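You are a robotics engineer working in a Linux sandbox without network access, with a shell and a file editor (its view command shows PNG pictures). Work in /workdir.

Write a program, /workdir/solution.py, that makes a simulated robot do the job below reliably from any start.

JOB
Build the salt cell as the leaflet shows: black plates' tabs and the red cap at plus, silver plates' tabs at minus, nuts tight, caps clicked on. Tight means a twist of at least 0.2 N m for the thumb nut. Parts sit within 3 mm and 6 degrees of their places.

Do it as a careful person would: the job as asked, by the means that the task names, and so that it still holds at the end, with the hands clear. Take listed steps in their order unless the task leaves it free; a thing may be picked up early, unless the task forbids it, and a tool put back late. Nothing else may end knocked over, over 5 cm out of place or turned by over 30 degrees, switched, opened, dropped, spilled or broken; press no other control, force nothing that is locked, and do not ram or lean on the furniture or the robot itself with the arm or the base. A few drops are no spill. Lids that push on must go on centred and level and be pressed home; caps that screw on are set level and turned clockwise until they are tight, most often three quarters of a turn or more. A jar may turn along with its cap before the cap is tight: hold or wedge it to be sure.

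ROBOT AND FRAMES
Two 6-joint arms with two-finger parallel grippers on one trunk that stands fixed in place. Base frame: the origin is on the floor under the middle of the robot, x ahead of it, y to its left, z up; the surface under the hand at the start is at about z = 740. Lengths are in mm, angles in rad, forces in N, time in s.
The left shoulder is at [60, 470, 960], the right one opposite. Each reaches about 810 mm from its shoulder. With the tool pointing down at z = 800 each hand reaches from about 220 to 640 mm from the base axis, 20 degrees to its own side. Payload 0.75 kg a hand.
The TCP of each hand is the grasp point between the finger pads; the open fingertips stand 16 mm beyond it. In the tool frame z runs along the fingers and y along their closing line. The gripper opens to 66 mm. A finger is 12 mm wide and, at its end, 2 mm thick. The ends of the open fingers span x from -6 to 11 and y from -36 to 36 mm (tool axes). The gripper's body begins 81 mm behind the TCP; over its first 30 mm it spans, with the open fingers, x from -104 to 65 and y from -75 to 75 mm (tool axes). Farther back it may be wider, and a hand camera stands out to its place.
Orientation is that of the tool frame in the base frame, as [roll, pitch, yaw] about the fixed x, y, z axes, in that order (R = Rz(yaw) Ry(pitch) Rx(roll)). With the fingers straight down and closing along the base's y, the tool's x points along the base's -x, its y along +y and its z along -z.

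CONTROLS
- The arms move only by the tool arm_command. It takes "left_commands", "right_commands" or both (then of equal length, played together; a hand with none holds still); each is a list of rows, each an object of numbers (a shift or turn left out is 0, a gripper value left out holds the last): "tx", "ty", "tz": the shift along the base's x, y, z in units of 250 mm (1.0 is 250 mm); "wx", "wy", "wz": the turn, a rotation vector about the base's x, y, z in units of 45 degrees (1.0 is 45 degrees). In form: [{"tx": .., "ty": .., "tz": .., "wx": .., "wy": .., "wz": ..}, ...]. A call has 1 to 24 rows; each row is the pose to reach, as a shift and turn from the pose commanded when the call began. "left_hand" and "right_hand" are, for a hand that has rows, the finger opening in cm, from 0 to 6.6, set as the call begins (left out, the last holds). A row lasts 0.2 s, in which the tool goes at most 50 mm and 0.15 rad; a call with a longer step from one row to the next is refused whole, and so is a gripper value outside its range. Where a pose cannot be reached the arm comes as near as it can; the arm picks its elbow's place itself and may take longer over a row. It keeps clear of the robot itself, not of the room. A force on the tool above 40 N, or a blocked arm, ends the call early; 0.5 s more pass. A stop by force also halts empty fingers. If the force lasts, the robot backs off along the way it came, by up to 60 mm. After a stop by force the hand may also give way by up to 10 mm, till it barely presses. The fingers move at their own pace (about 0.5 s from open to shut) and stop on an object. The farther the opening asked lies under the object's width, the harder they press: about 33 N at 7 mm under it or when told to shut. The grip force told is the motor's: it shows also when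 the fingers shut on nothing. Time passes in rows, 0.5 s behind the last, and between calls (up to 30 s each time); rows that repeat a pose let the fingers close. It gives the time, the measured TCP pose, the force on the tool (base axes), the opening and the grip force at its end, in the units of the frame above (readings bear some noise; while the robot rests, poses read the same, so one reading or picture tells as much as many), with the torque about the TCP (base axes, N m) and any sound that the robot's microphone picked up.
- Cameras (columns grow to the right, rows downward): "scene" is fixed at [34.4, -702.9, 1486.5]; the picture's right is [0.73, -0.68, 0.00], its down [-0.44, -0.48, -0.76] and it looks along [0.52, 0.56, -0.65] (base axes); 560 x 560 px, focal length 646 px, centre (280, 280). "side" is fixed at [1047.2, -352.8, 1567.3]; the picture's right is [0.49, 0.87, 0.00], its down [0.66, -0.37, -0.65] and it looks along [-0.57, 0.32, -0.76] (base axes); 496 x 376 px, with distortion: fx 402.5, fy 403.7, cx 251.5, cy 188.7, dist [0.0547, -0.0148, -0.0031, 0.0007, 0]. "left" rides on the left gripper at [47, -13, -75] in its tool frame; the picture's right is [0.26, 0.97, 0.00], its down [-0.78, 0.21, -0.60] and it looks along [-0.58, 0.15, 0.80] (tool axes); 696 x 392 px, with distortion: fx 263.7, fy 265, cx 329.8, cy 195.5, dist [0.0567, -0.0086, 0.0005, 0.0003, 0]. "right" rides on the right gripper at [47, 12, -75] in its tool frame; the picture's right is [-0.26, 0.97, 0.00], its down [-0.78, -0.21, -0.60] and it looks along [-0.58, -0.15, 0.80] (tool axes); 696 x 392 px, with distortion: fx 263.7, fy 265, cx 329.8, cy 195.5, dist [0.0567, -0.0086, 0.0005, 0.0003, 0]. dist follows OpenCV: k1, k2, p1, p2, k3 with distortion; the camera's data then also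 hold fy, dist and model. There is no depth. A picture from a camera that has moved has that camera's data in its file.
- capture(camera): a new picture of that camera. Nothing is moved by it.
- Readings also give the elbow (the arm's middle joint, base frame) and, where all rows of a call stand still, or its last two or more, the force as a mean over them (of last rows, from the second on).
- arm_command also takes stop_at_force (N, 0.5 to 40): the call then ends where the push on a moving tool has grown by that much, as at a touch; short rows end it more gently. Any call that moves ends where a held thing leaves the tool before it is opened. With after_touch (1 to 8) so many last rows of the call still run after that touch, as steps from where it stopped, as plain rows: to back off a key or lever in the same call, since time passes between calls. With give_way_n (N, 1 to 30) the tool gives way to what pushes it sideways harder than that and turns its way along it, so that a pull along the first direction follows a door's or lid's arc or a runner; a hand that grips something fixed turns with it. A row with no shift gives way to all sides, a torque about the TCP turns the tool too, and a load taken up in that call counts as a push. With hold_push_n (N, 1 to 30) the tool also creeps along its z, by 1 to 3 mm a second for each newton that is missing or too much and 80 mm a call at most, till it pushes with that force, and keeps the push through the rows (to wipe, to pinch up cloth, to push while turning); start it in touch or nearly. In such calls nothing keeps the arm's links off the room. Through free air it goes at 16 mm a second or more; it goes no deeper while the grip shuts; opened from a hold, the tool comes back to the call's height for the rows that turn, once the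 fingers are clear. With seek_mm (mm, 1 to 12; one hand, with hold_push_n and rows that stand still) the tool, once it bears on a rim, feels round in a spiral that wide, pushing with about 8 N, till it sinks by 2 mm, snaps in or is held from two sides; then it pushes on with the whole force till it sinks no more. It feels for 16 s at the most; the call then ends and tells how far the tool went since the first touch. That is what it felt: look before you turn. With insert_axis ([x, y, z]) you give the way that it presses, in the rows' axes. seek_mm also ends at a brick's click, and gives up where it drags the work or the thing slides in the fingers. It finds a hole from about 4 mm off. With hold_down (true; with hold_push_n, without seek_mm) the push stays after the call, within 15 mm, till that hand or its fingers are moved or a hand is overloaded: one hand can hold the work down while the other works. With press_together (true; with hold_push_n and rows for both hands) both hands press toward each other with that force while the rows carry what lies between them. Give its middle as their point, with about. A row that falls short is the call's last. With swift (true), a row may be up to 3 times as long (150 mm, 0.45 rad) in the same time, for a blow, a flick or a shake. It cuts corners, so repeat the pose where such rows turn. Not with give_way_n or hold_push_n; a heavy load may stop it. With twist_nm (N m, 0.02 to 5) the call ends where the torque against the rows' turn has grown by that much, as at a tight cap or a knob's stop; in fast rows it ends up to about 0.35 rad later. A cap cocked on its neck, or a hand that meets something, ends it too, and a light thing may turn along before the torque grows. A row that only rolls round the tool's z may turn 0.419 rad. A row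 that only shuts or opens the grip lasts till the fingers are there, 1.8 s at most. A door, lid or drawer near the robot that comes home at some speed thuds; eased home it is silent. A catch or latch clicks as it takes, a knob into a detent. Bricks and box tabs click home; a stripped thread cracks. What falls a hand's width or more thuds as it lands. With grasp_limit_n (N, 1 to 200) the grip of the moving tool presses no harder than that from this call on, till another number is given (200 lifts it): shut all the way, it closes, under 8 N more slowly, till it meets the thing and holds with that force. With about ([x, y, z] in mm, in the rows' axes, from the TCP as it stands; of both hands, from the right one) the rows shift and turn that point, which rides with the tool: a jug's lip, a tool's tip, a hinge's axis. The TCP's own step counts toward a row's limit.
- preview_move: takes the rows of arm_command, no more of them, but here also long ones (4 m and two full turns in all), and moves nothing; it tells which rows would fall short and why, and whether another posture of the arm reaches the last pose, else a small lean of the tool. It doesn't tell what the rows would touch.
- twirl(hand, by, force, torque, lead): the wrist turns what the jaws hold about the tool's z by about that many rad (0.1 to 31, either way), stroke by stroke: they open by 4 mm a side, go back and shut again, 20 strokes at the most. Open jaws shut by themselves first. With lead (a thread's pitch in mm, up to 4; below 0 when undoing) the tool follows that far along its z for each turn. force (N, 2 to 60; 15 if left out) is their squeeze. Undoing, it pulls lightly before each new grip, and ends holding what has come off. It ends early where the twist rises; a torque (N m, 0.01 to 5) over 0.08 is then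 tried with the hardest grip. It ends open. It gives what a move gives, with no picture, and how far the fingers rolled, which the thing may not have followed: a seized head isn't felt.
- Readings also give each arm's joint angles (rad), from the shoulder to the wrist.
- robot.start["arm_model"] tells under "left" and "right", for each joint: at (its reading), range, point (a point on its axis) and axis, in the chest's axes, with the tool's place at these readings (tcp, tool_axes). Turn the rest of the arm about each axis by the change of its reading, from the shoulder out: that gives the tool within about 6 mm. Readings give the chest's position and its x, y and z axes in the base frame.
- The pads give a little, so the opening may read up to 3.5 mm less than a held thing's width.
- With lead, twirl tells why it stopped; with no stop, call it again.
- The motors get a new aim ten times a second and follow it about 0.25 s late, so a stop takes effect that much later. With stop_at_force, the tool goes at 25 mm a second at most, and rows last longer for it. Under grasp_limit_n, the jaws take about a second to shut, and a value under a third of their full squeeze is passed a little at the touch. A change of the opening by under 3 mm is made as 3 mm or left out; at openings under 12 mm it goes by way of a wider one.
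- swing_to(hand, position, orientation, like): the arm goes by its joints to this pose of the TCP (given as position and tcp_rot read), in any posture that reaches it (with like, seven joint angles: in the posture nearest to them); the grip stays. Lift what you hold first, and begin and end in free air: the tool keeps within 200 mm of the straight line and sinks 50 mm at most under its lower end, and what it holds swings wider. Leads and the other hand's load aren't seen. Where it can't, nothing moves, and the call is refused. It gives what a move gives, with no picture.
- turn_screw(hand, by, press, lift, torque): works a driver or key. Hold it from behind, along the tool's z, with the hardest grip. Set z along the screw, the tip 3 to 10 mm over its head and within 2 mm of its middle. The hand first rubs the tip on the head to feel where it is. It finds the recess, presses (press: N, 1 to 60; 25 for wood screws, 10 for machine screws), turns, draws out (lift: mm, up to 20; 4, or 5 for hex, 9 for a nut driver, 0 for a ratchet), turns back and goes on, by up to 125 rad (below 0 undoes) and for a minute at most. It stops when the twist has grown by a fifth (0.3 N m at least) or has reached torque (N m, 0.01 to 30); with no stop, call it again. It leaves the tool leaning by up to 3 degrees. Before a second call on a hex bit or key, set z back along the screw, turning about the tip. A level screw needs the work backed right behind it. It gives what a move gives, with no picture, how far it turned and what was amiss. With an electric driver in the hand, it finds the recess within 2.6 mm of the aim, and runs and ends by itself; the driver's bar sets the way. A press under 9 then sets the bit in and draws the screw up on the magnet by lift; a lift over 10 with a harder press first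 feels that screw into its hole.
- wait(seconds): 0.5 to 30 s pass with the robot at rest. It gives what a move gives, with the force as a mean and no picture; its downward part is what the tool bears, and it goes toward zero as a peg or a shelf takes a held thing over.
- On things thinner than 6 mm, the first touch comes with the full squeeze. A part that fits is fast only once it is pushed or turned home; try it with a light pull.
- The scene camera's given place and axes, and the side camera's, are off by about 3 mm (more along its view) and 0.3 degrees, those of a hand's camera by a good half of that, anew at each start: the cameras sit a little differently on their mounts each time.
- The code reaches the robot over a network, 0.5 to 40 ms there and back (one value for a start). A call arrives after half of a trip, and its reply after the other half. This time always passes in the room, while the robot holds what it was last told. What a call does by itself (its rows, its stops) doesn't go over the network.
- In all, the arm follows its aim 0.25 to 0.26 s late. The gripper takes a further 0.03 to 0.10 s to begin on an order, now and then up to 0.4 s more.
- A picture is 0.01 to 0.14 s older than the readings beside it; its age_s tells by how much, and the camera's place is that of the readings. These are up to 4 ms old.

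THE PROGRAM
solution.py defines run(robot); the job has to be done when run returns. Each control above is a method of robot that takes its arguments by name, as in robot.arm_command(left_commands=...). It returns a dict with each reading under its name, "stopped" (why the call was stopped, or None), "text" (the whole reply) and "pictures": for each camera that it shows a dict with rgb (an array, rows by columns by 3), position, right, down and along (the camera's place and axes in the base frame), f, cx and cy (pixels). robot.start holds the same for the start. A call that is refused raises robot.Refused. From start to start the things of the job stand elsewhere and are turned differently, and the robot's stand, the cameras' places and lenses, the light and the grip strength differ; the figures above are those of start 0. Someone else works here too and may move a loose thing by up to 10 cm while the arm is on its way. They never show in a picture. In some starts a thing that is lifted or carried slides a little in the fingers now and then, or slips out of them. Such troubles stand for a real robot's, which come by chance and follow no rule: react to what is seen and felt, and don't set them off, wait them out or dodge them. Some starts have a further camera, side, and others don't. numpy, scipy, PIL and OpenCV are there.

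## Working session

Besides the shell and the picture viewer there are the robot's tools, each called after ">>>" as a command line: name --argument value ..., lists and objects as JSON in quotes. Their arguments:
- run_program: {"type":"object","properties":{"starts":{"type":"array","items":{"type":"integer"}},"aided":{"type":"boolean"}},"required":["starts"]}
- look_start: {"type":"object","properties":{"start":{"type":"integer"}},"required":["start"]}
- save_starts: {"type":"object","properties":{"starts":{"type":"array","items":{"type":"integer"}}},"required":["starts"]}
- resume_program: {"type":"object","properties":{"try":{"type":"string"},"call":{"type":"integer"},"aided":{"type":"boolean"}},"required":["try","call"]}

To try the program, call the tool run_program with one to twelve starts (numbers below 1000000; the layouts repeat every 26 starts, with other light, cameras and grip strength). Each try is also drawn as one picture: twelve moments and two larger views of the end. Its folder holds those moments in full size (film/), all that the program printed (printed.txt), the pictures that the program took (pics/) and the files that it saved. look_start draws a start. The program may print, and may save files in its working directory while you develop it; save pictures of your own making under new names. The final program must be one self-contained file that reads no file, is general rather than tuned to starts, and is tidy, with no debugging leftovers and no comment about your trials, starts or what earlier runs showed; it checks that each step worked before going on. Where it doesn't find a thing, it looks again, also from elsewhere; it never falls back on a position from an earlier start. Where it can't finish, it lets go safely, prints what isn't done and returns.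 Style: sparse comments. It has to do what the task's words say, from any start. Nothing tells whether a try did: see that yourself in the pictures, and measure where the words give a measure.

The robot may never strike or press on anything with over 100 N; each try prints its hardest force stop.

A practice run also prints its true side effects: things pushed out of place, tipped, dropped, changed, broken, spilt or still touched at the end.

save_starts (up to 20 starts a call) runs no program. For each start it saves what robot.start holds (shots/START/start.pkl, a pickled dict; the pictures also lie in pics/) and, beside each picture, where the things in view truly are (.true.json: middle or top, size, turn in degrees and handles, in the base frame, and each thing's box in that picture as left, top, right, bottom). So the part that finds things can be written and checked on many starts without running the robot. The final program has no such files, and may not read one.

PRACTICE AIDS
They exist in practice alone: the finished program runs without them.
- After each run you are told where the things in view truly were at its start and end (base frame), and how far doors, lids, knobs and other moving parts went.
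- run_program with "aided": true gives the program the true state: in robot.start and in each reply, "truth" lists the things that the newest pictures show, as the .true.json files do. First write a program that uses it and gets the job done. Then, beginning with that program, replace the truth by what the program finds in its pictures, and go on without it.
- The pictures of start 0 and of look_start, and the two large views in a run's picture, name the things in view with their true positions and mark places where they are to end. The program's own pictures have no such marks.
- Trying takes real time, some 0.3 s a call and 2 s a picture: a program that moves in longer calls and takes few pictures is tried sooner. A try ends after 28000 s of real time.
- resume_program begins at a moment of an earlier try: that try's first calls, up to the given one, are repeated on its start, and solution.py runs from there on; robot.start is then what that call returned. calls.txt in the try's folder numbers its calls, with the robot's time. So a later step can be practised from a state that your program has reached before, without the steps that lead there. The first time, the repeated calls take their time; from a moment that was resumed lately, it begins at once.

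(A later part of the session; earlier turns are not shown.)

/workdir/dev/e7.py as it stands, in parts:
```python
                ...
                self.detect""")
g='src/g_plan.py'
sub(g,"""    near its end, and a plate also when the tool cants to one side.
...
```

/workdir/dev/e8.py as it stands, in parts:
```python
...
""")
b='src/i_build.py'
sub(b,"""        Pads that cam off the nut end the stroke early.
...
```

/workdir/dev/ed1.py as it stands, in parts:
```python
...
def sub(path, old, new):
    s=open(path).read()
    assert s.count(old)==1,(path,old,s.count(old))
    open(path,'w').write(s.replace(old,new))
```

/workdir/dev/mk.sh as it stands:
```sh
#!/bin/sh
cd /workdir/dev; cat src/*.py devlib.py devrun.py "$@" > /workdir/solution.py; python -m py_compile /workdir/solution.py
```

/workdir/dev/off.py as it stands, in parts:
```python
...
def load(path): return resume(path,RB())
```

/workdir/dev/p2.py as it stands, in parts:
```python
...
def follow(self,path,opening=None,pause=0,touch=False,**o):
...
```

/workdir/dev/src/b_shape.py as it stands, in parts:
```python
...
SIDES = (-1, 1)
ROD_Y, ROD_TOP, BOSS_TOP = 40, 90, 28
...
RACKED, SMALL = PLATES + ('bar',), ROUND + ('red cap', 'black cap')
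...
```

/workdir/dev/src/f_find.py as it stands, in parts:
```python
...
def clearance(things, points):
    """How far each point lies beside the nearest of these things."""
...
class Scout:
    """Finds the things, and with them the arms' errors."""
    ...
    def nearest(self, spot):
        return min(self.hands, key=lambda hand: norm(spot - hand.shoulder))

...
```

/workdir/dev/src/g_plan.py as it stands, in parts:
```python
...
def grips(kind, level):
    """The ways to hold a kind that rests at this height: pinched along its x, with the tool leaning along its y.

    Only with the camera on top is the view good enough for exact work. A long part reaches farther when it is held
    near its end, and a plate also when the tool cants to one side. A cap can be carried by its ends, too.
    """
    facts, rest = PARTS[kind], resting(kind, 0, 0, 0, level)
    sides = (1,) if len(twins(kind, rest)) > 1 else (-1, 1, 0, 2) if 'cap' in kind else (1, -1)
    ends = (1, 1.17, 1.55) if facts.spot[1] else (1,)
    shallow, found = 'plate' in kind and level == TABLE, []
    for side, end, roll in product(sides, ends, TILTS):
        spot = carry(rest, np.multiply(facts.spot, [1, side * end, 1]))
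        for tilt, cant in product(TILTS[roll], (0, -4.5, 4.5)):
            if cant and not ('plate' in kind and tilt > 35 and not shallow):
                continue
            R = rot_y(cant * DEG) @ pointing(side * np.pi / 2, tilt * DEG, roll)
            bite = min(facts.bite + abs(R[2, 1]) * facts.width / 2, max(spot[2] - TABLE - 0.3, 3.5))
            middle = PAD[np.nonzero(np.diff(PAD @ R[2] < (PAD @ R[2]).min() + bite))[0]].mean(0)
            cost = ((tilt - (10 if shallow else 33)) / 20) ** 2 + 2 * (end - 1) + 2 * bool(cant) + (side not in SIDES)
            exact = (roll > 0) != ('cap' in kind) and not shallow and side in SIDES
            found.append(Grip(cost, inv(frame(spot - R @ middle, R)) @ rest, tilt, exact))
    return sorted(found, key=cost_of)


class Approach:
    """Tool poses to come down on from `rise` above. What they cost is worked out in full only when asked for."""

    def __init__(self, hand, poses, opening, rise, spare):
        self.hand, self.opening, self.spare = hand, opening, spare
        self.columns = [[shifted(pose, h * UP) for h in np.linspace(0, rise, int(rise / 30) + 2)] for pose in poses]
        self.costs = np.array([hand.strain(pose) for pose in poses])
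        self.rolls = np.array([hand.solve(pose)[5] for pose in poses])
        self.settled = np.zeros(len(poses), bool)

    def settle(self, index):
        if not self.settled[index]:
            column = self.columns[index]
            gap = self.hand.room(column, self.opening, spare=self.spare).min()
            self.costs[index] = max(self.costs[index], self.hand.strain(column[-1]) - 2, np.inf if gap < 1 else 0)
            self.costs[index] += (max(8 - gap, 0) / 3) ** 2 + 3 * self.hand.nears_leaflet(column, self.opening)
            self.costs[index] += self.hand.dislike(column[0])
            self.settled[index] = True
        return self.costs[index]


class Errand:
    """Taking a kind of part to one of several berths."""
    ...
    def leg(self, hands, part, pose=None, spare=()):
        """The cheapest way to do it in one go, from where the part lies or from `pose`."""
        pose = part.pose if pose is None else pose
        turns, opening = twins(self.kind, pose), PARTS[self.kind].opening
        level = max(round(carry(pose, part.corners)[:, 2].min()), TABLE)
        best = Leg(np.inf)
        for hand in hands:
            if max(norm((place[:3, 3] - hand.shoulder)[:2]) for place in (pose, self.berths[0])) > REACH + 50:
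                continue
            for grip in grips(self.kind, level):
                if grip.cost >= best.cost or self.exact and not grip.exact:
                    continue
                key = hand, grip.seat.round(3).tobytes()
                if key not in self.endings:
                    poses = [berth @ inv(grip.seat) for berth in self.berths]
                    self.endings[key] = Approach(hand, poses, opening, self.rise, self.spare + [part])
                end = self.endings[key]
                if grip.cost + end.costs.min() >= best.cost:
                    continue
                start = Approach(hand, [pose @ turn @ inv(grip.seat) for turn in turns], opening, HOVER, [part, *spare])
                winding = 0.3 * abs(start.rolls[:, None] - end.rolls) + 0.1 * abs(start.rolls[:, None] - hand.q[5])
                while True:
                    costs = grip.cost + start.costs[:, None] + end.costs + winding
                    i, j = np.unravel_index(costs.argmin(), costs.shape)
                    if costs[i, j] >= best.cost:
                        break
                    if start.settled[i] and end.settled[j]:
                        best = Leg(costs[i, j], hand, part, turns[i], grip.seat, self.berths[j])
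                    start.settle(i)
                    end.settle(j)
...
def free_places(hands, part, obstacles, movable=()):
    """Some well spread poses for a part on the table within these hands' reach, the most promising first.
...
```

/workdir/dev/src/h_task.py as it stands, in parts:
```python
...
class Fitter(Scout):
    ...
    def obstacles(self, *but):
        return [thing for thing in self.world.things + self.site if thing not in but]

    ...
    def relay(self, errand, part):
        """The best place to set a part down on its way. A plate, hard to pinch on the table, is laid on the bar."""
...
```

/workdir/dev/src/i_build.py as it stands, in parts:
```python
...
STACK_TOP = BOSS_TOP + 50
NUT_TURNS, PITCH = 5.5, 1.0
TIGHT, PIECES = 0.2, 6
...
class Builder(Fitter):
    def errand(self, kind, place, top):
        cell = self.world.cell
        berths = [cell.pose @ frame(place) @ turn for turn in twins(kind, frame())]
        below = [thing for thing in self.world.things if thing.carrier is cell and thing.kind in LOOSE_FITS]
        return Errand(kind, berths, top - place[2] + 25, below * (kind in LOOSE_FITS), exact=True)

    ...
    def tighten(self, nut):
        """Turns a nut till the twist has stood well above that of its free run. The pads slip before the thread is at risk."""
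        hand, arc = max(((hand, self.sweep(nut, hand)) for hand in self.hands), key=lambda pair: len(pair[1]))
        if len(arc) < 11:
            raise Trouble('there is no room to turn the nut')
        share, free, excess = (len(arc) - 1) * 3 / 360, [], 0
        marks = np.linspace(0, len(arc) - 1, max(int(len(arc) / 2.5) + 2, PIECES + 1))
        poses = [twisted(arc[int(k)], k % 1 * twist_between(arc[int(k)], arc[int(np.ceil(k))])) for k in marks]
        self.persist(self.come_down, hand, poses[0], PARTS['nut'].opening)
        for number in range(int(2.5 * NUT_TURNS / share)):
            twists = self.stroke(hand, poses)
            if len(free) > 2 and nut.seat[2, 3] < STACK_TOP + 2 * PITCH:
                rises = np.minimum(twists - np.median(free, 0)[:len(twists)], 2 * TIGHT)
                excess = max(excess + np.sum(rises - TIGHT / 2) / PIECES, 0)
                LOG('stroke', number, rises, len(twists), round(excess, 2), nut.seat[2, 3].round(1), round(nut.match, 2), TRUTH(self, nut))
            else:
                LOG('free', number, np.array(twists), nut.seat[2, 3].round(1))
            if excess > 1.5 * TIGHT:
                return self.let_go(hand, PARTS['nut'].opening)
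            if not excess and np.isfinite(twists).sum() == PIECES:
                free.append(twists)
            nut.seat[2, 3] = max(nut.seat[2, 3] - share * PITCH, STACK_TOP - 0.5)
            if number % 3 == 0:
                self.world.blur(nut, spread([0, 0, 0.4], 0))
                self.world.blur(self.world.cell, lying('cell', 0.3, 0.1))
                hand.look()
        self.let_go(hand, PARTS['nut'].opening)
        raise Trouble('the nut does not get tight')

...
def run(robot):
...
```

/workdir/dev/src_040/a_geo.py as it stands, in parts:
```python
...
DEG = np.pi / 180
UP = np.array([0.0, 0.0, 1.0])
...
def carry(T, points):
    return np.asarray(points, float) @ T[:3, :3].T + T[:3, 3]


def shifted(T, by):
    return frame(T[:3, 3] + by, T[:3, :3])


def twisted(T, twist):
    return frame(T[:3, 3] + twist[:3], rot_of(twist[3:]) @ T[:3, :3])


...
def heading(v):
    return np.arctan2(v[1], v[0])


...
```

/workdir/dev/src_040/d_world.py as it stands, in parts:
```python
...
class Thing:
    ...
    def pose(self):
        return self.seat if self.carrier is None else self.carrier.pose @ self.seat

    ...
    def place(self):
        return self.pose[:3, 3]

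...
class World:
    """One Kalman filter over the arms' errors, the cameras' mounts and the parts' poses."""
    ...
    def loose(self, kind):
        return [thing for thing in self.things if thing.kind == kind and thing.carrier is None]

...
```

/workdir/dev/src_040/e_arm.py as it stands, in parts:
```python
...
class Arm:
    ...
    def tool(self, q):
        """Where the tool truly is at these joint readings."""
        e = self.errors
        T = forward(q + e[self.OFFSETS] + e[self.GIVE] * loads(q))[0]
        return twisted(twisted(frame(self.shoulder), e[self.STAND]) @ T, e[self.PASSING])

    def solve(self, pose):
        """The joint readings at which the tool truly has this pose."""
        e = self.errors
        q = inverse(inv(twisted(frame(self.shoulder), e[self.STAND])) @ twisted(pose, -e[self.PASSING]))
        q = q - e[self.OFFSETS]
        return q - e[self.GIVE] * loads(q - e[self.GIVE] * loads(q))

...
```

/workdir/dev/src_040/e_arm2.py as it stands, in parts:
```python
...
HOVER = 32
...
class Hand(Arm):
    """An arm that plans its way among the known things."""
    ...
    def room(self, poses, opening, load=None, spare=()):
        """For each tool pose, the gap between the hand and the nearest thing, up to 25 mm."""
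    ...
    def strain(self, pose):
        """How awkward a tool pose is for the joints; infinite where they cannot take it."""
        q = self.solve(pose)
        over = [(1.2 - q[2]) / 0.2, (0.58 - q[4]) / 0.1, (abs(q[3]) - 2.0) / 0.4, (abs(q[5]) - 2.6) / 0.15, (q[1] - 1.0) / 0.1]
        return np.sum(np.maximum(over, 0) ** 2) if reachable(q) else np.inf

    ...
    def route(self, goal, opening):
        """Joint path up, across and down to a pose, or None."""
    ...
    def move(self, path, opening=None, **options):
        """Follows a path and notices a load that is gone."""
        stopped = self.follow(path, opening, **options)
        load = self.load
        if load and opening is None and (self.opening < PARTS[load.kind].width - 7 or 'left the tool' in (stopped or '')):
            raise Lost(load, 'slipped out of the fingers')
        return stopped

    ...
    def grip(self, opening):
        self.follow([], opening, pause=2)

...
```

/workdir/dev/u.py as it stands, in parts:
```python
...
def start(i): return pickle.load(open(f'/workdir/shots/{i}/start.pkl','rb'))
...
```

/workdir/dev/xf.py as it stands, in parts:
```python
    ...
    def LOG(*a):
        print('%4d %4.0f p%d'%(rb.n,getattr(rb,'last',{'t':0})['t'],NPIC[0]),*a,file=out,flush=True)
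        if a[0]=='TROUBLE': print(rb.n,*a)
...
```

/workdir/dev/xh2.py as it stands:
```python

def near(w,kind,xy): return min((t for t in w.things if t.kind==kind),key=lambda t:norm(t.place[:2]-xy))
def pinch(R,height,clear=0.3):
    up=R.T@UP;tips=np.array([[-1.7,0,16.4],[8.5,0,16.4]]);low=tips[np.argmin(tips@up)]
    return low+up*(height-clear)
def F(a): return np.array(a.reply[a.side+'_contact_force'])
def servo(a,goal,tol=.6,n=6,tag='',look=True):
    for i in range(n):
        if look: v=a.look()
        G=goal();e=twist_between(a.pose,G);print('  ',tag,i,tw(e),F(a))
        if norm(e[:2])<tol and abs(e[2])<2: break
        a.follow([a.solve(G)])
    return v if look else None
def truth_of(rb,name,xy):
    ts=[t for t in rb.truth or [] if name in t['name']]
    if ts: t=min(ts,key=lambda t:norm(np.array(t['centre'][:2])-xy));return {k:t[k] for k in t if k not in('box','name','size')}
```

```bash
cd /workdir/dev; cat > e9.py <<'EOF'
from ed1 import sub
g='src/g_plan.py'
sub(g,'''    """Tool poses to come down on from `rise` above. What they cost is worked out in full only when asked for."""

    def __init__(self, hand, poses, opening, rise, spare):
        self.hand, self.opening, self.spare = hand, opening, spare
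''','''    """Tool poses to come down on from `rise` above. What they cost is worked out in full only when asked for.

    At a high cost, the fingertips may come to rest on something up to `short` above their goal.
    """

    def __init__(self, hand, poses, opening, rise, spare, short=0):
        self.hand, self.opening, self.spare, self.short = hand, opening, spare, short
''')
sub(g,'''            self.costs[index] = max(self.costs[index], self.hand.strain(column[-1]) - 2, np.inf if gap < 1 else 0)
''','''            if -self.short < gap < 1:
                gap = self.hand.room([shifted(pose, self.short * UP) for pose in column], self.opening, spare=self.spare).min()
                self.costs[index] += 15
            self.costs[index] = max(self.costs[index], self.hand.strain(column[-1]) - 2, np.inf if gap < 1 else 0)
''')
sub(g,"opening, HOVER, [part, *spare])\n","opening, HOVER,\n                                 [part, *spare], SHORT * (pose is None))\n")
sub(g,'''        pose = part.pose if pose is None else pose
''','''        pose, short = (part.pose, 5) if pose is None else (pose, 0)
''')
sub(g,"opening, HOVER,\n                                 [part, *spare], SHORT * (pose is None))\n","opening, HOVER, [part, *spare], short)\n")
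sub(g,"ends = (1, 1.17, 1.55) if facts.spot[1] else (1,)","ends = (1, 1.17, 1.55, 0.3) if facts.spot[1] else (1,)")
sub(g,"cost = ((tilt - (10 if shallow else 33)) / 20) ** 2 + 2 * (end - 1) + 2 * bool(cant) + (side not in SIDES)",
      "cost = ((tilt - (10 if shallow else 33)) / 20) ** 2 + max(2 * (end - 1), 8 * (1 - end)) + 2 * bool(cant) + (side not in SIDES)")
sub(g,"and not shallow and side in SIDES","and not shallow and side in SIDES and end >= 1")
b='src/i_build.py'
sub(b,'''        """Turns a nut till the twist has stood well above that of its free run. The pads slip before the thread is at risk."""
''','''        """Turns a nut till the twist has stood well above that of its free run. The pads slip before the thread is at risk.

        A stretched arm feels only part of the twist, so less of it will do once the nut has long been down.
        """
''')
sub(b,"share, free, excess = (len(arc) - 1) * 3 / 360, [], 0","share, free, excess, turns_down = (len(arc) - 1) * 3 / 360, [], 0, 0")
sub(b,"np.sum(rises - TIGHT / 2) / PIECES","np.sum(rises - TIGHT / (2 if turns_down < 2.5 else 5)) / PIECES")
sub(b,"if not excess and np.isfinite(twists).sum() == PIECES:","if not excess and turns_down < 1.5 and np.isfinite(twists).sum() == PIECES:")
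sub(b,'''            nut.seat[2, 3] = max(''','''            turns_down += share * (nut.seat[2, 3] < STACK_TOP + PITCH / 2)
            nut.seat[2, 3] = max(''')
EOF
python e9.py; cat > p4.py <<'EOF'
exec(open('off.py').read())
b=load('../runs/043_start47/tr330.pkl');w=b.world
part,=w.loose('silver plate');bar,=w.loose('bar');print(part.place,heading(part.pose[:3,1])/DEG,bar.place,heading(bar.pose[:3,1])/DEG,part.pose[2,:3])
e=b.errand('silver plate',(0,0,BOSS_TOP+30),ROD_TOP);t0=time.time()
d=e.leg(b.hands,part);print('direct',d.cost,time.time()-t0);r=b.relay(e,part);print('relay',r.cost,r.place,time.time()-t0)
for p in free_places([b.nearest(part.place)],part,b.obstacles(part))[:8]:
    l=Errand(part.kind,[p]).leg(b.hands,part);print(p[:3,3],l.cost,l.hand and (l.hand.side,carry(inv(l.seat),[0,0,12])))
EOF
python p4.py; cd ../runs; for d in 043_*; do grep -E " (stroke) " $d/log.txt | awk '{z=$(NF-2); if (z<78.5) n++; if ($(NF-3)>0.3) {printf "%d ", n; n=0}} END{print ""}'; done
```

```text
[267.99 136.84 748.7 ] 50.863417507929896 [268.75 140.14 740.09] 90.77783329216616 [-0.    0.01  1.  ]
direct inf 0.12215352058410645
relay 8.183662832767977 [[  1.    -0.01  -0.   268.75]
 [  0.01   1.    -0.   140.14]
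 [  0.     0.     1.   748.09]
 [  0.     0.     0.     1.  ]] 7.07898211479187
[350.  60. 740.] 9.499828393614441 ('left', array([0.  , 7.02, 4.39]))
[390. 120. 740.] 8.393716019982588 ('left', array([0.  , 7.02, 4.39]))
[270. 280. 740.] 14.508557683988016 ('left', array([0.  , 6.96, 1.2 ]))
[270. 280. 740.] 12.752037662051094 ('left', array([ 0.  , -6.87,  2.96]))
[310. 280. 740.] 11.358458506741748 ('left', array([0.  , 6.06, 5.24]))
[290. 300. 740.] 14.18073768977181 ('left', array([0.  , 6.96, 1.2 ]))
[350. 280. 740.] 10.647689662343488 ('left', array([0.  , 5.78, 5.77]))
[390.  80. 740.] 7.43768910174947 ('left', array([0.  , 6.06, 5.24]))
6 5 
14 10 
5 6 
4 5 
7 6 
7 7 
6 
7 7 
5 5 

14 10 
15 8 
```

```bash
cd /workdir/runs; for f in 03[89]*/log.txt 04*/log.txt; do awk -v f=${f%/log.txt} '/PICK/{p=$0} /held/{h=$1} /TROUBLE.*slipped/{s=$1-h; k=$6" "$7; want=1; n=0; split(p,a,"PICK"); pp=substr(a[2],1,62); sl=$1} want&&/ det /&&$0~$5{n++; if($(NF-3)+0>0.0) last=$0} want&&/PICK/{print f, (s>0&&s<4? "transit":"lift   "), pp, "found after", $1-sl, substr(last,length(last)-22); want=0}' $f; done | cut -c1-150
```

```text
038_start2 transit  right black plate [273.  99. 748.] -> [ 547. -104.  768.] cos found after 6 8 0.96 [298.  76. 750.]
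039_start10 lift     left black plate [556. 128. 754.] -> [350. 121. 748.] cost 0. found after 4 6 0.95 [347. 122. 747.]
039_start10 lift     right silver plate [ 596. -378.  754.] -> [ 546. -101.  770.] found after 25 6 0.95 [347. 122. 747.]
039_start10 lift     left black plate [548. 208. 754.] -> [350. 121. 748.] cost 0. found after 2 6 0.94 [348. 121. 748.]
039_start11 lift     left black plate [548.  68. 754.] -> [269. 161. 748.] cost 1. found after 2 5 1.00 [419. 171. 741.]
039_start11 lift     right silver plate [ 549. -406.  754.] -> [ 554. -209.  770.] found after 2 5 1.00 [419. 171. 741.]
039_start11 lift     left black plate [554. 148. 754.] -> [269. 161. 748.] cost 1. found after 2 5 1.00 [418. 188. 740.]
039_start12 lift     left black plate [630. 130. 754.] -> [270. 139. 748.] cost 2. found after 8 5 0.95 [270. 137. 749.]
039_start12 lift     right silver plate [ 511. -297.  754.] -> [ 545. -106.  770.] found after 2 5 0.95 [270. 137. 749.]
039_start12 lift     left black plate [618. 210. 754.] -> [269. 139. 748.] cost 1. found after 2 9 0.99 [615. 207. 755.]
039_start9 lift     left black plate [517. 202. 754.] -> [312. 121. 748.] cost 2. found after 2 5 0.91 [310. 118. 751.]
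039_start9 lift     right silver plate [ 562. -271.  754.] -> [ 541. -101.  770.] found after 24 5 0.91 [310. 118. 751.]
039_start9 lift     right silver plate [ 559. -325.  756.] -> [ 542. -102.  770.] found after 245 5 0.91 [310. 118. 751.]
039_start9 lift     left black plate [548. 276. 754.] -> [312. 120. 748.] cost 2. found after 2 5 0.91 [312. 119. 751.]
040_start12 lift     right bar [ 517. -457.  754.] -> [270. 140. 740.] cost 3.1 ti found after 2 
040_start12 transit  right silver plate [ 510. -297.  754.] -> [ 546. -104.  778.] found after 2 
040_start12 lift     right silver plate [ 507. -299.  755.] -> [ 546. -104.  778.] found after 2 
040_start12 lift     right bar [269. 138. 740.] -> [ 546. -105.  811.] cost 1.2 ti found after 2 3 1.00 [271. 137. 741.]
040_start15 lift     left black plate [572. 146. 754.] -> [271. 103. 748.] cost 2. found after 2 3 1.00 [569. 148. 754.]
040_start16 lift     left black plate [602. 241. 754.] -> [370. 100. 748.] cost 0. found after 2 1 0.98 [603. 240. 754.]
040_start16 transit  left black plate [603. 240. 754.] -> [369. 100. 748.] cost 1. found after 2 2 0.86 [557. 190. 754.]
040_start16 transit  right black plate [369. 100. 748.] -> [ 557. -103.  808.] cos found after 2 4 0.89 [382.  12. 748.]
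040_start9 transit  right silver plate [ 563. -271.  754.] -> [ 544. -100.  778.] found after 2 
040_start9 transit  right black plate [308. 118. 748.] -> [ 544. -100.  789.] cos found after 2 6 0.96 [319. 105. 749.]
043_start24 lift     right black plate [271. 141. 748.] -> [ 551. -101.  768.] cos found after 2 3 0.93 [274. 141. 747.]
043_start29 lift     right bar [329. -99. 740.] -> [ 552. -149.  811.] cost 0.3 ti found after 2 
043_start35 transit  left black plate [516. 202. 754.] -> [310. 120. 748.] cost 2. found after 2 1 0.99 [422. 167. 751.]
043_start38 transit  right bar [ 519. -454.  754.] -> [270. 140. 740.] cost 5.1 ti found after 2 
043_start38 transit  right black plate [312. 142. 748.] -> [ 549. -104.  789.] cos found after 2 8 0.93 [316. 129. 747.]
043_start43 transit  left black plate [618. 213. 754.] -> [268. 141. 748.] cost 0. found after 2 7 1.00 [617. 216. 754.]
043_start71 lift     right silver plate [269. 159. 748.] -> [595. -48. 778.] cost  found after 2 2 1.00 [271. 159. 749.]
```

```bash
cd /workdir/dev; cat > xp.py <<'EOF'
def steps():
    return [(k,(0,0,BOSS_TOP+2*i)) for i,k in enumerate(['black plate','silver plate']*2+['black plate','bar'])]
RNG=[];DROPS=[];CUR=[0]
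_tv=Hand.travel
def _travel(h,goal,opening=None):
    part=h.load
    if not RNG: RNG.append(np.random.default_rng(int(abs(h.robot.start['left_position'][0]*10+h.world.hands_seed))))
    r=RNG[0]
    if part and part.kind in RACKED and DROPS.count(CUR[0])<1+CUR[0]%2 and r.random()<.6:
        path=h.route(goal,h.opening) or []
        for _ in range(12):
            k=int(len(path)*.5*r.random()**2);T=h.tool(path[k]) if k else h.pose
            T=twisted(T,np.r_[r.normal(0,14,2),0,0,0,r.normal(0,.4)]);c=carry(T@part.seat,part.corners)
            if clearance([h.world.cell],c).min()>10 and c[:,2].min()<860 and h.strain(T)<8 and h.room([T],h.opening,part)[0]>8:
                DROPS.append(CUR[0]);h.follow(path[:k]+[h.solve(T)]);LOG('DROP',part.kind,part.place.round(),round(heading(part.pose[:3,1])/DEG))
                h.grip(h.opening+8);h.grip(0);h.move([h.q]);break
    _tv(h,goal,opening)
_fit=Builder.fit
def fit(b,kind,place):
    _fit(b,kind,place);CUR[0]+=1
Builder.fit=fit;Hand.travel=_travel
World.hands_seed=0
_wi=Scout.survey
def _survey(b):
    _wi(b);RNG[:]=[np.random.default_rng(int(sum(abs(t.place).sum() for t in b.world.things)))]
Scout.survey=_survey
Builder.clear_behind=lambda b:None
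EOF
sh mk.sh xh2.py xp.py xf.py
```

```text
(no output)
```

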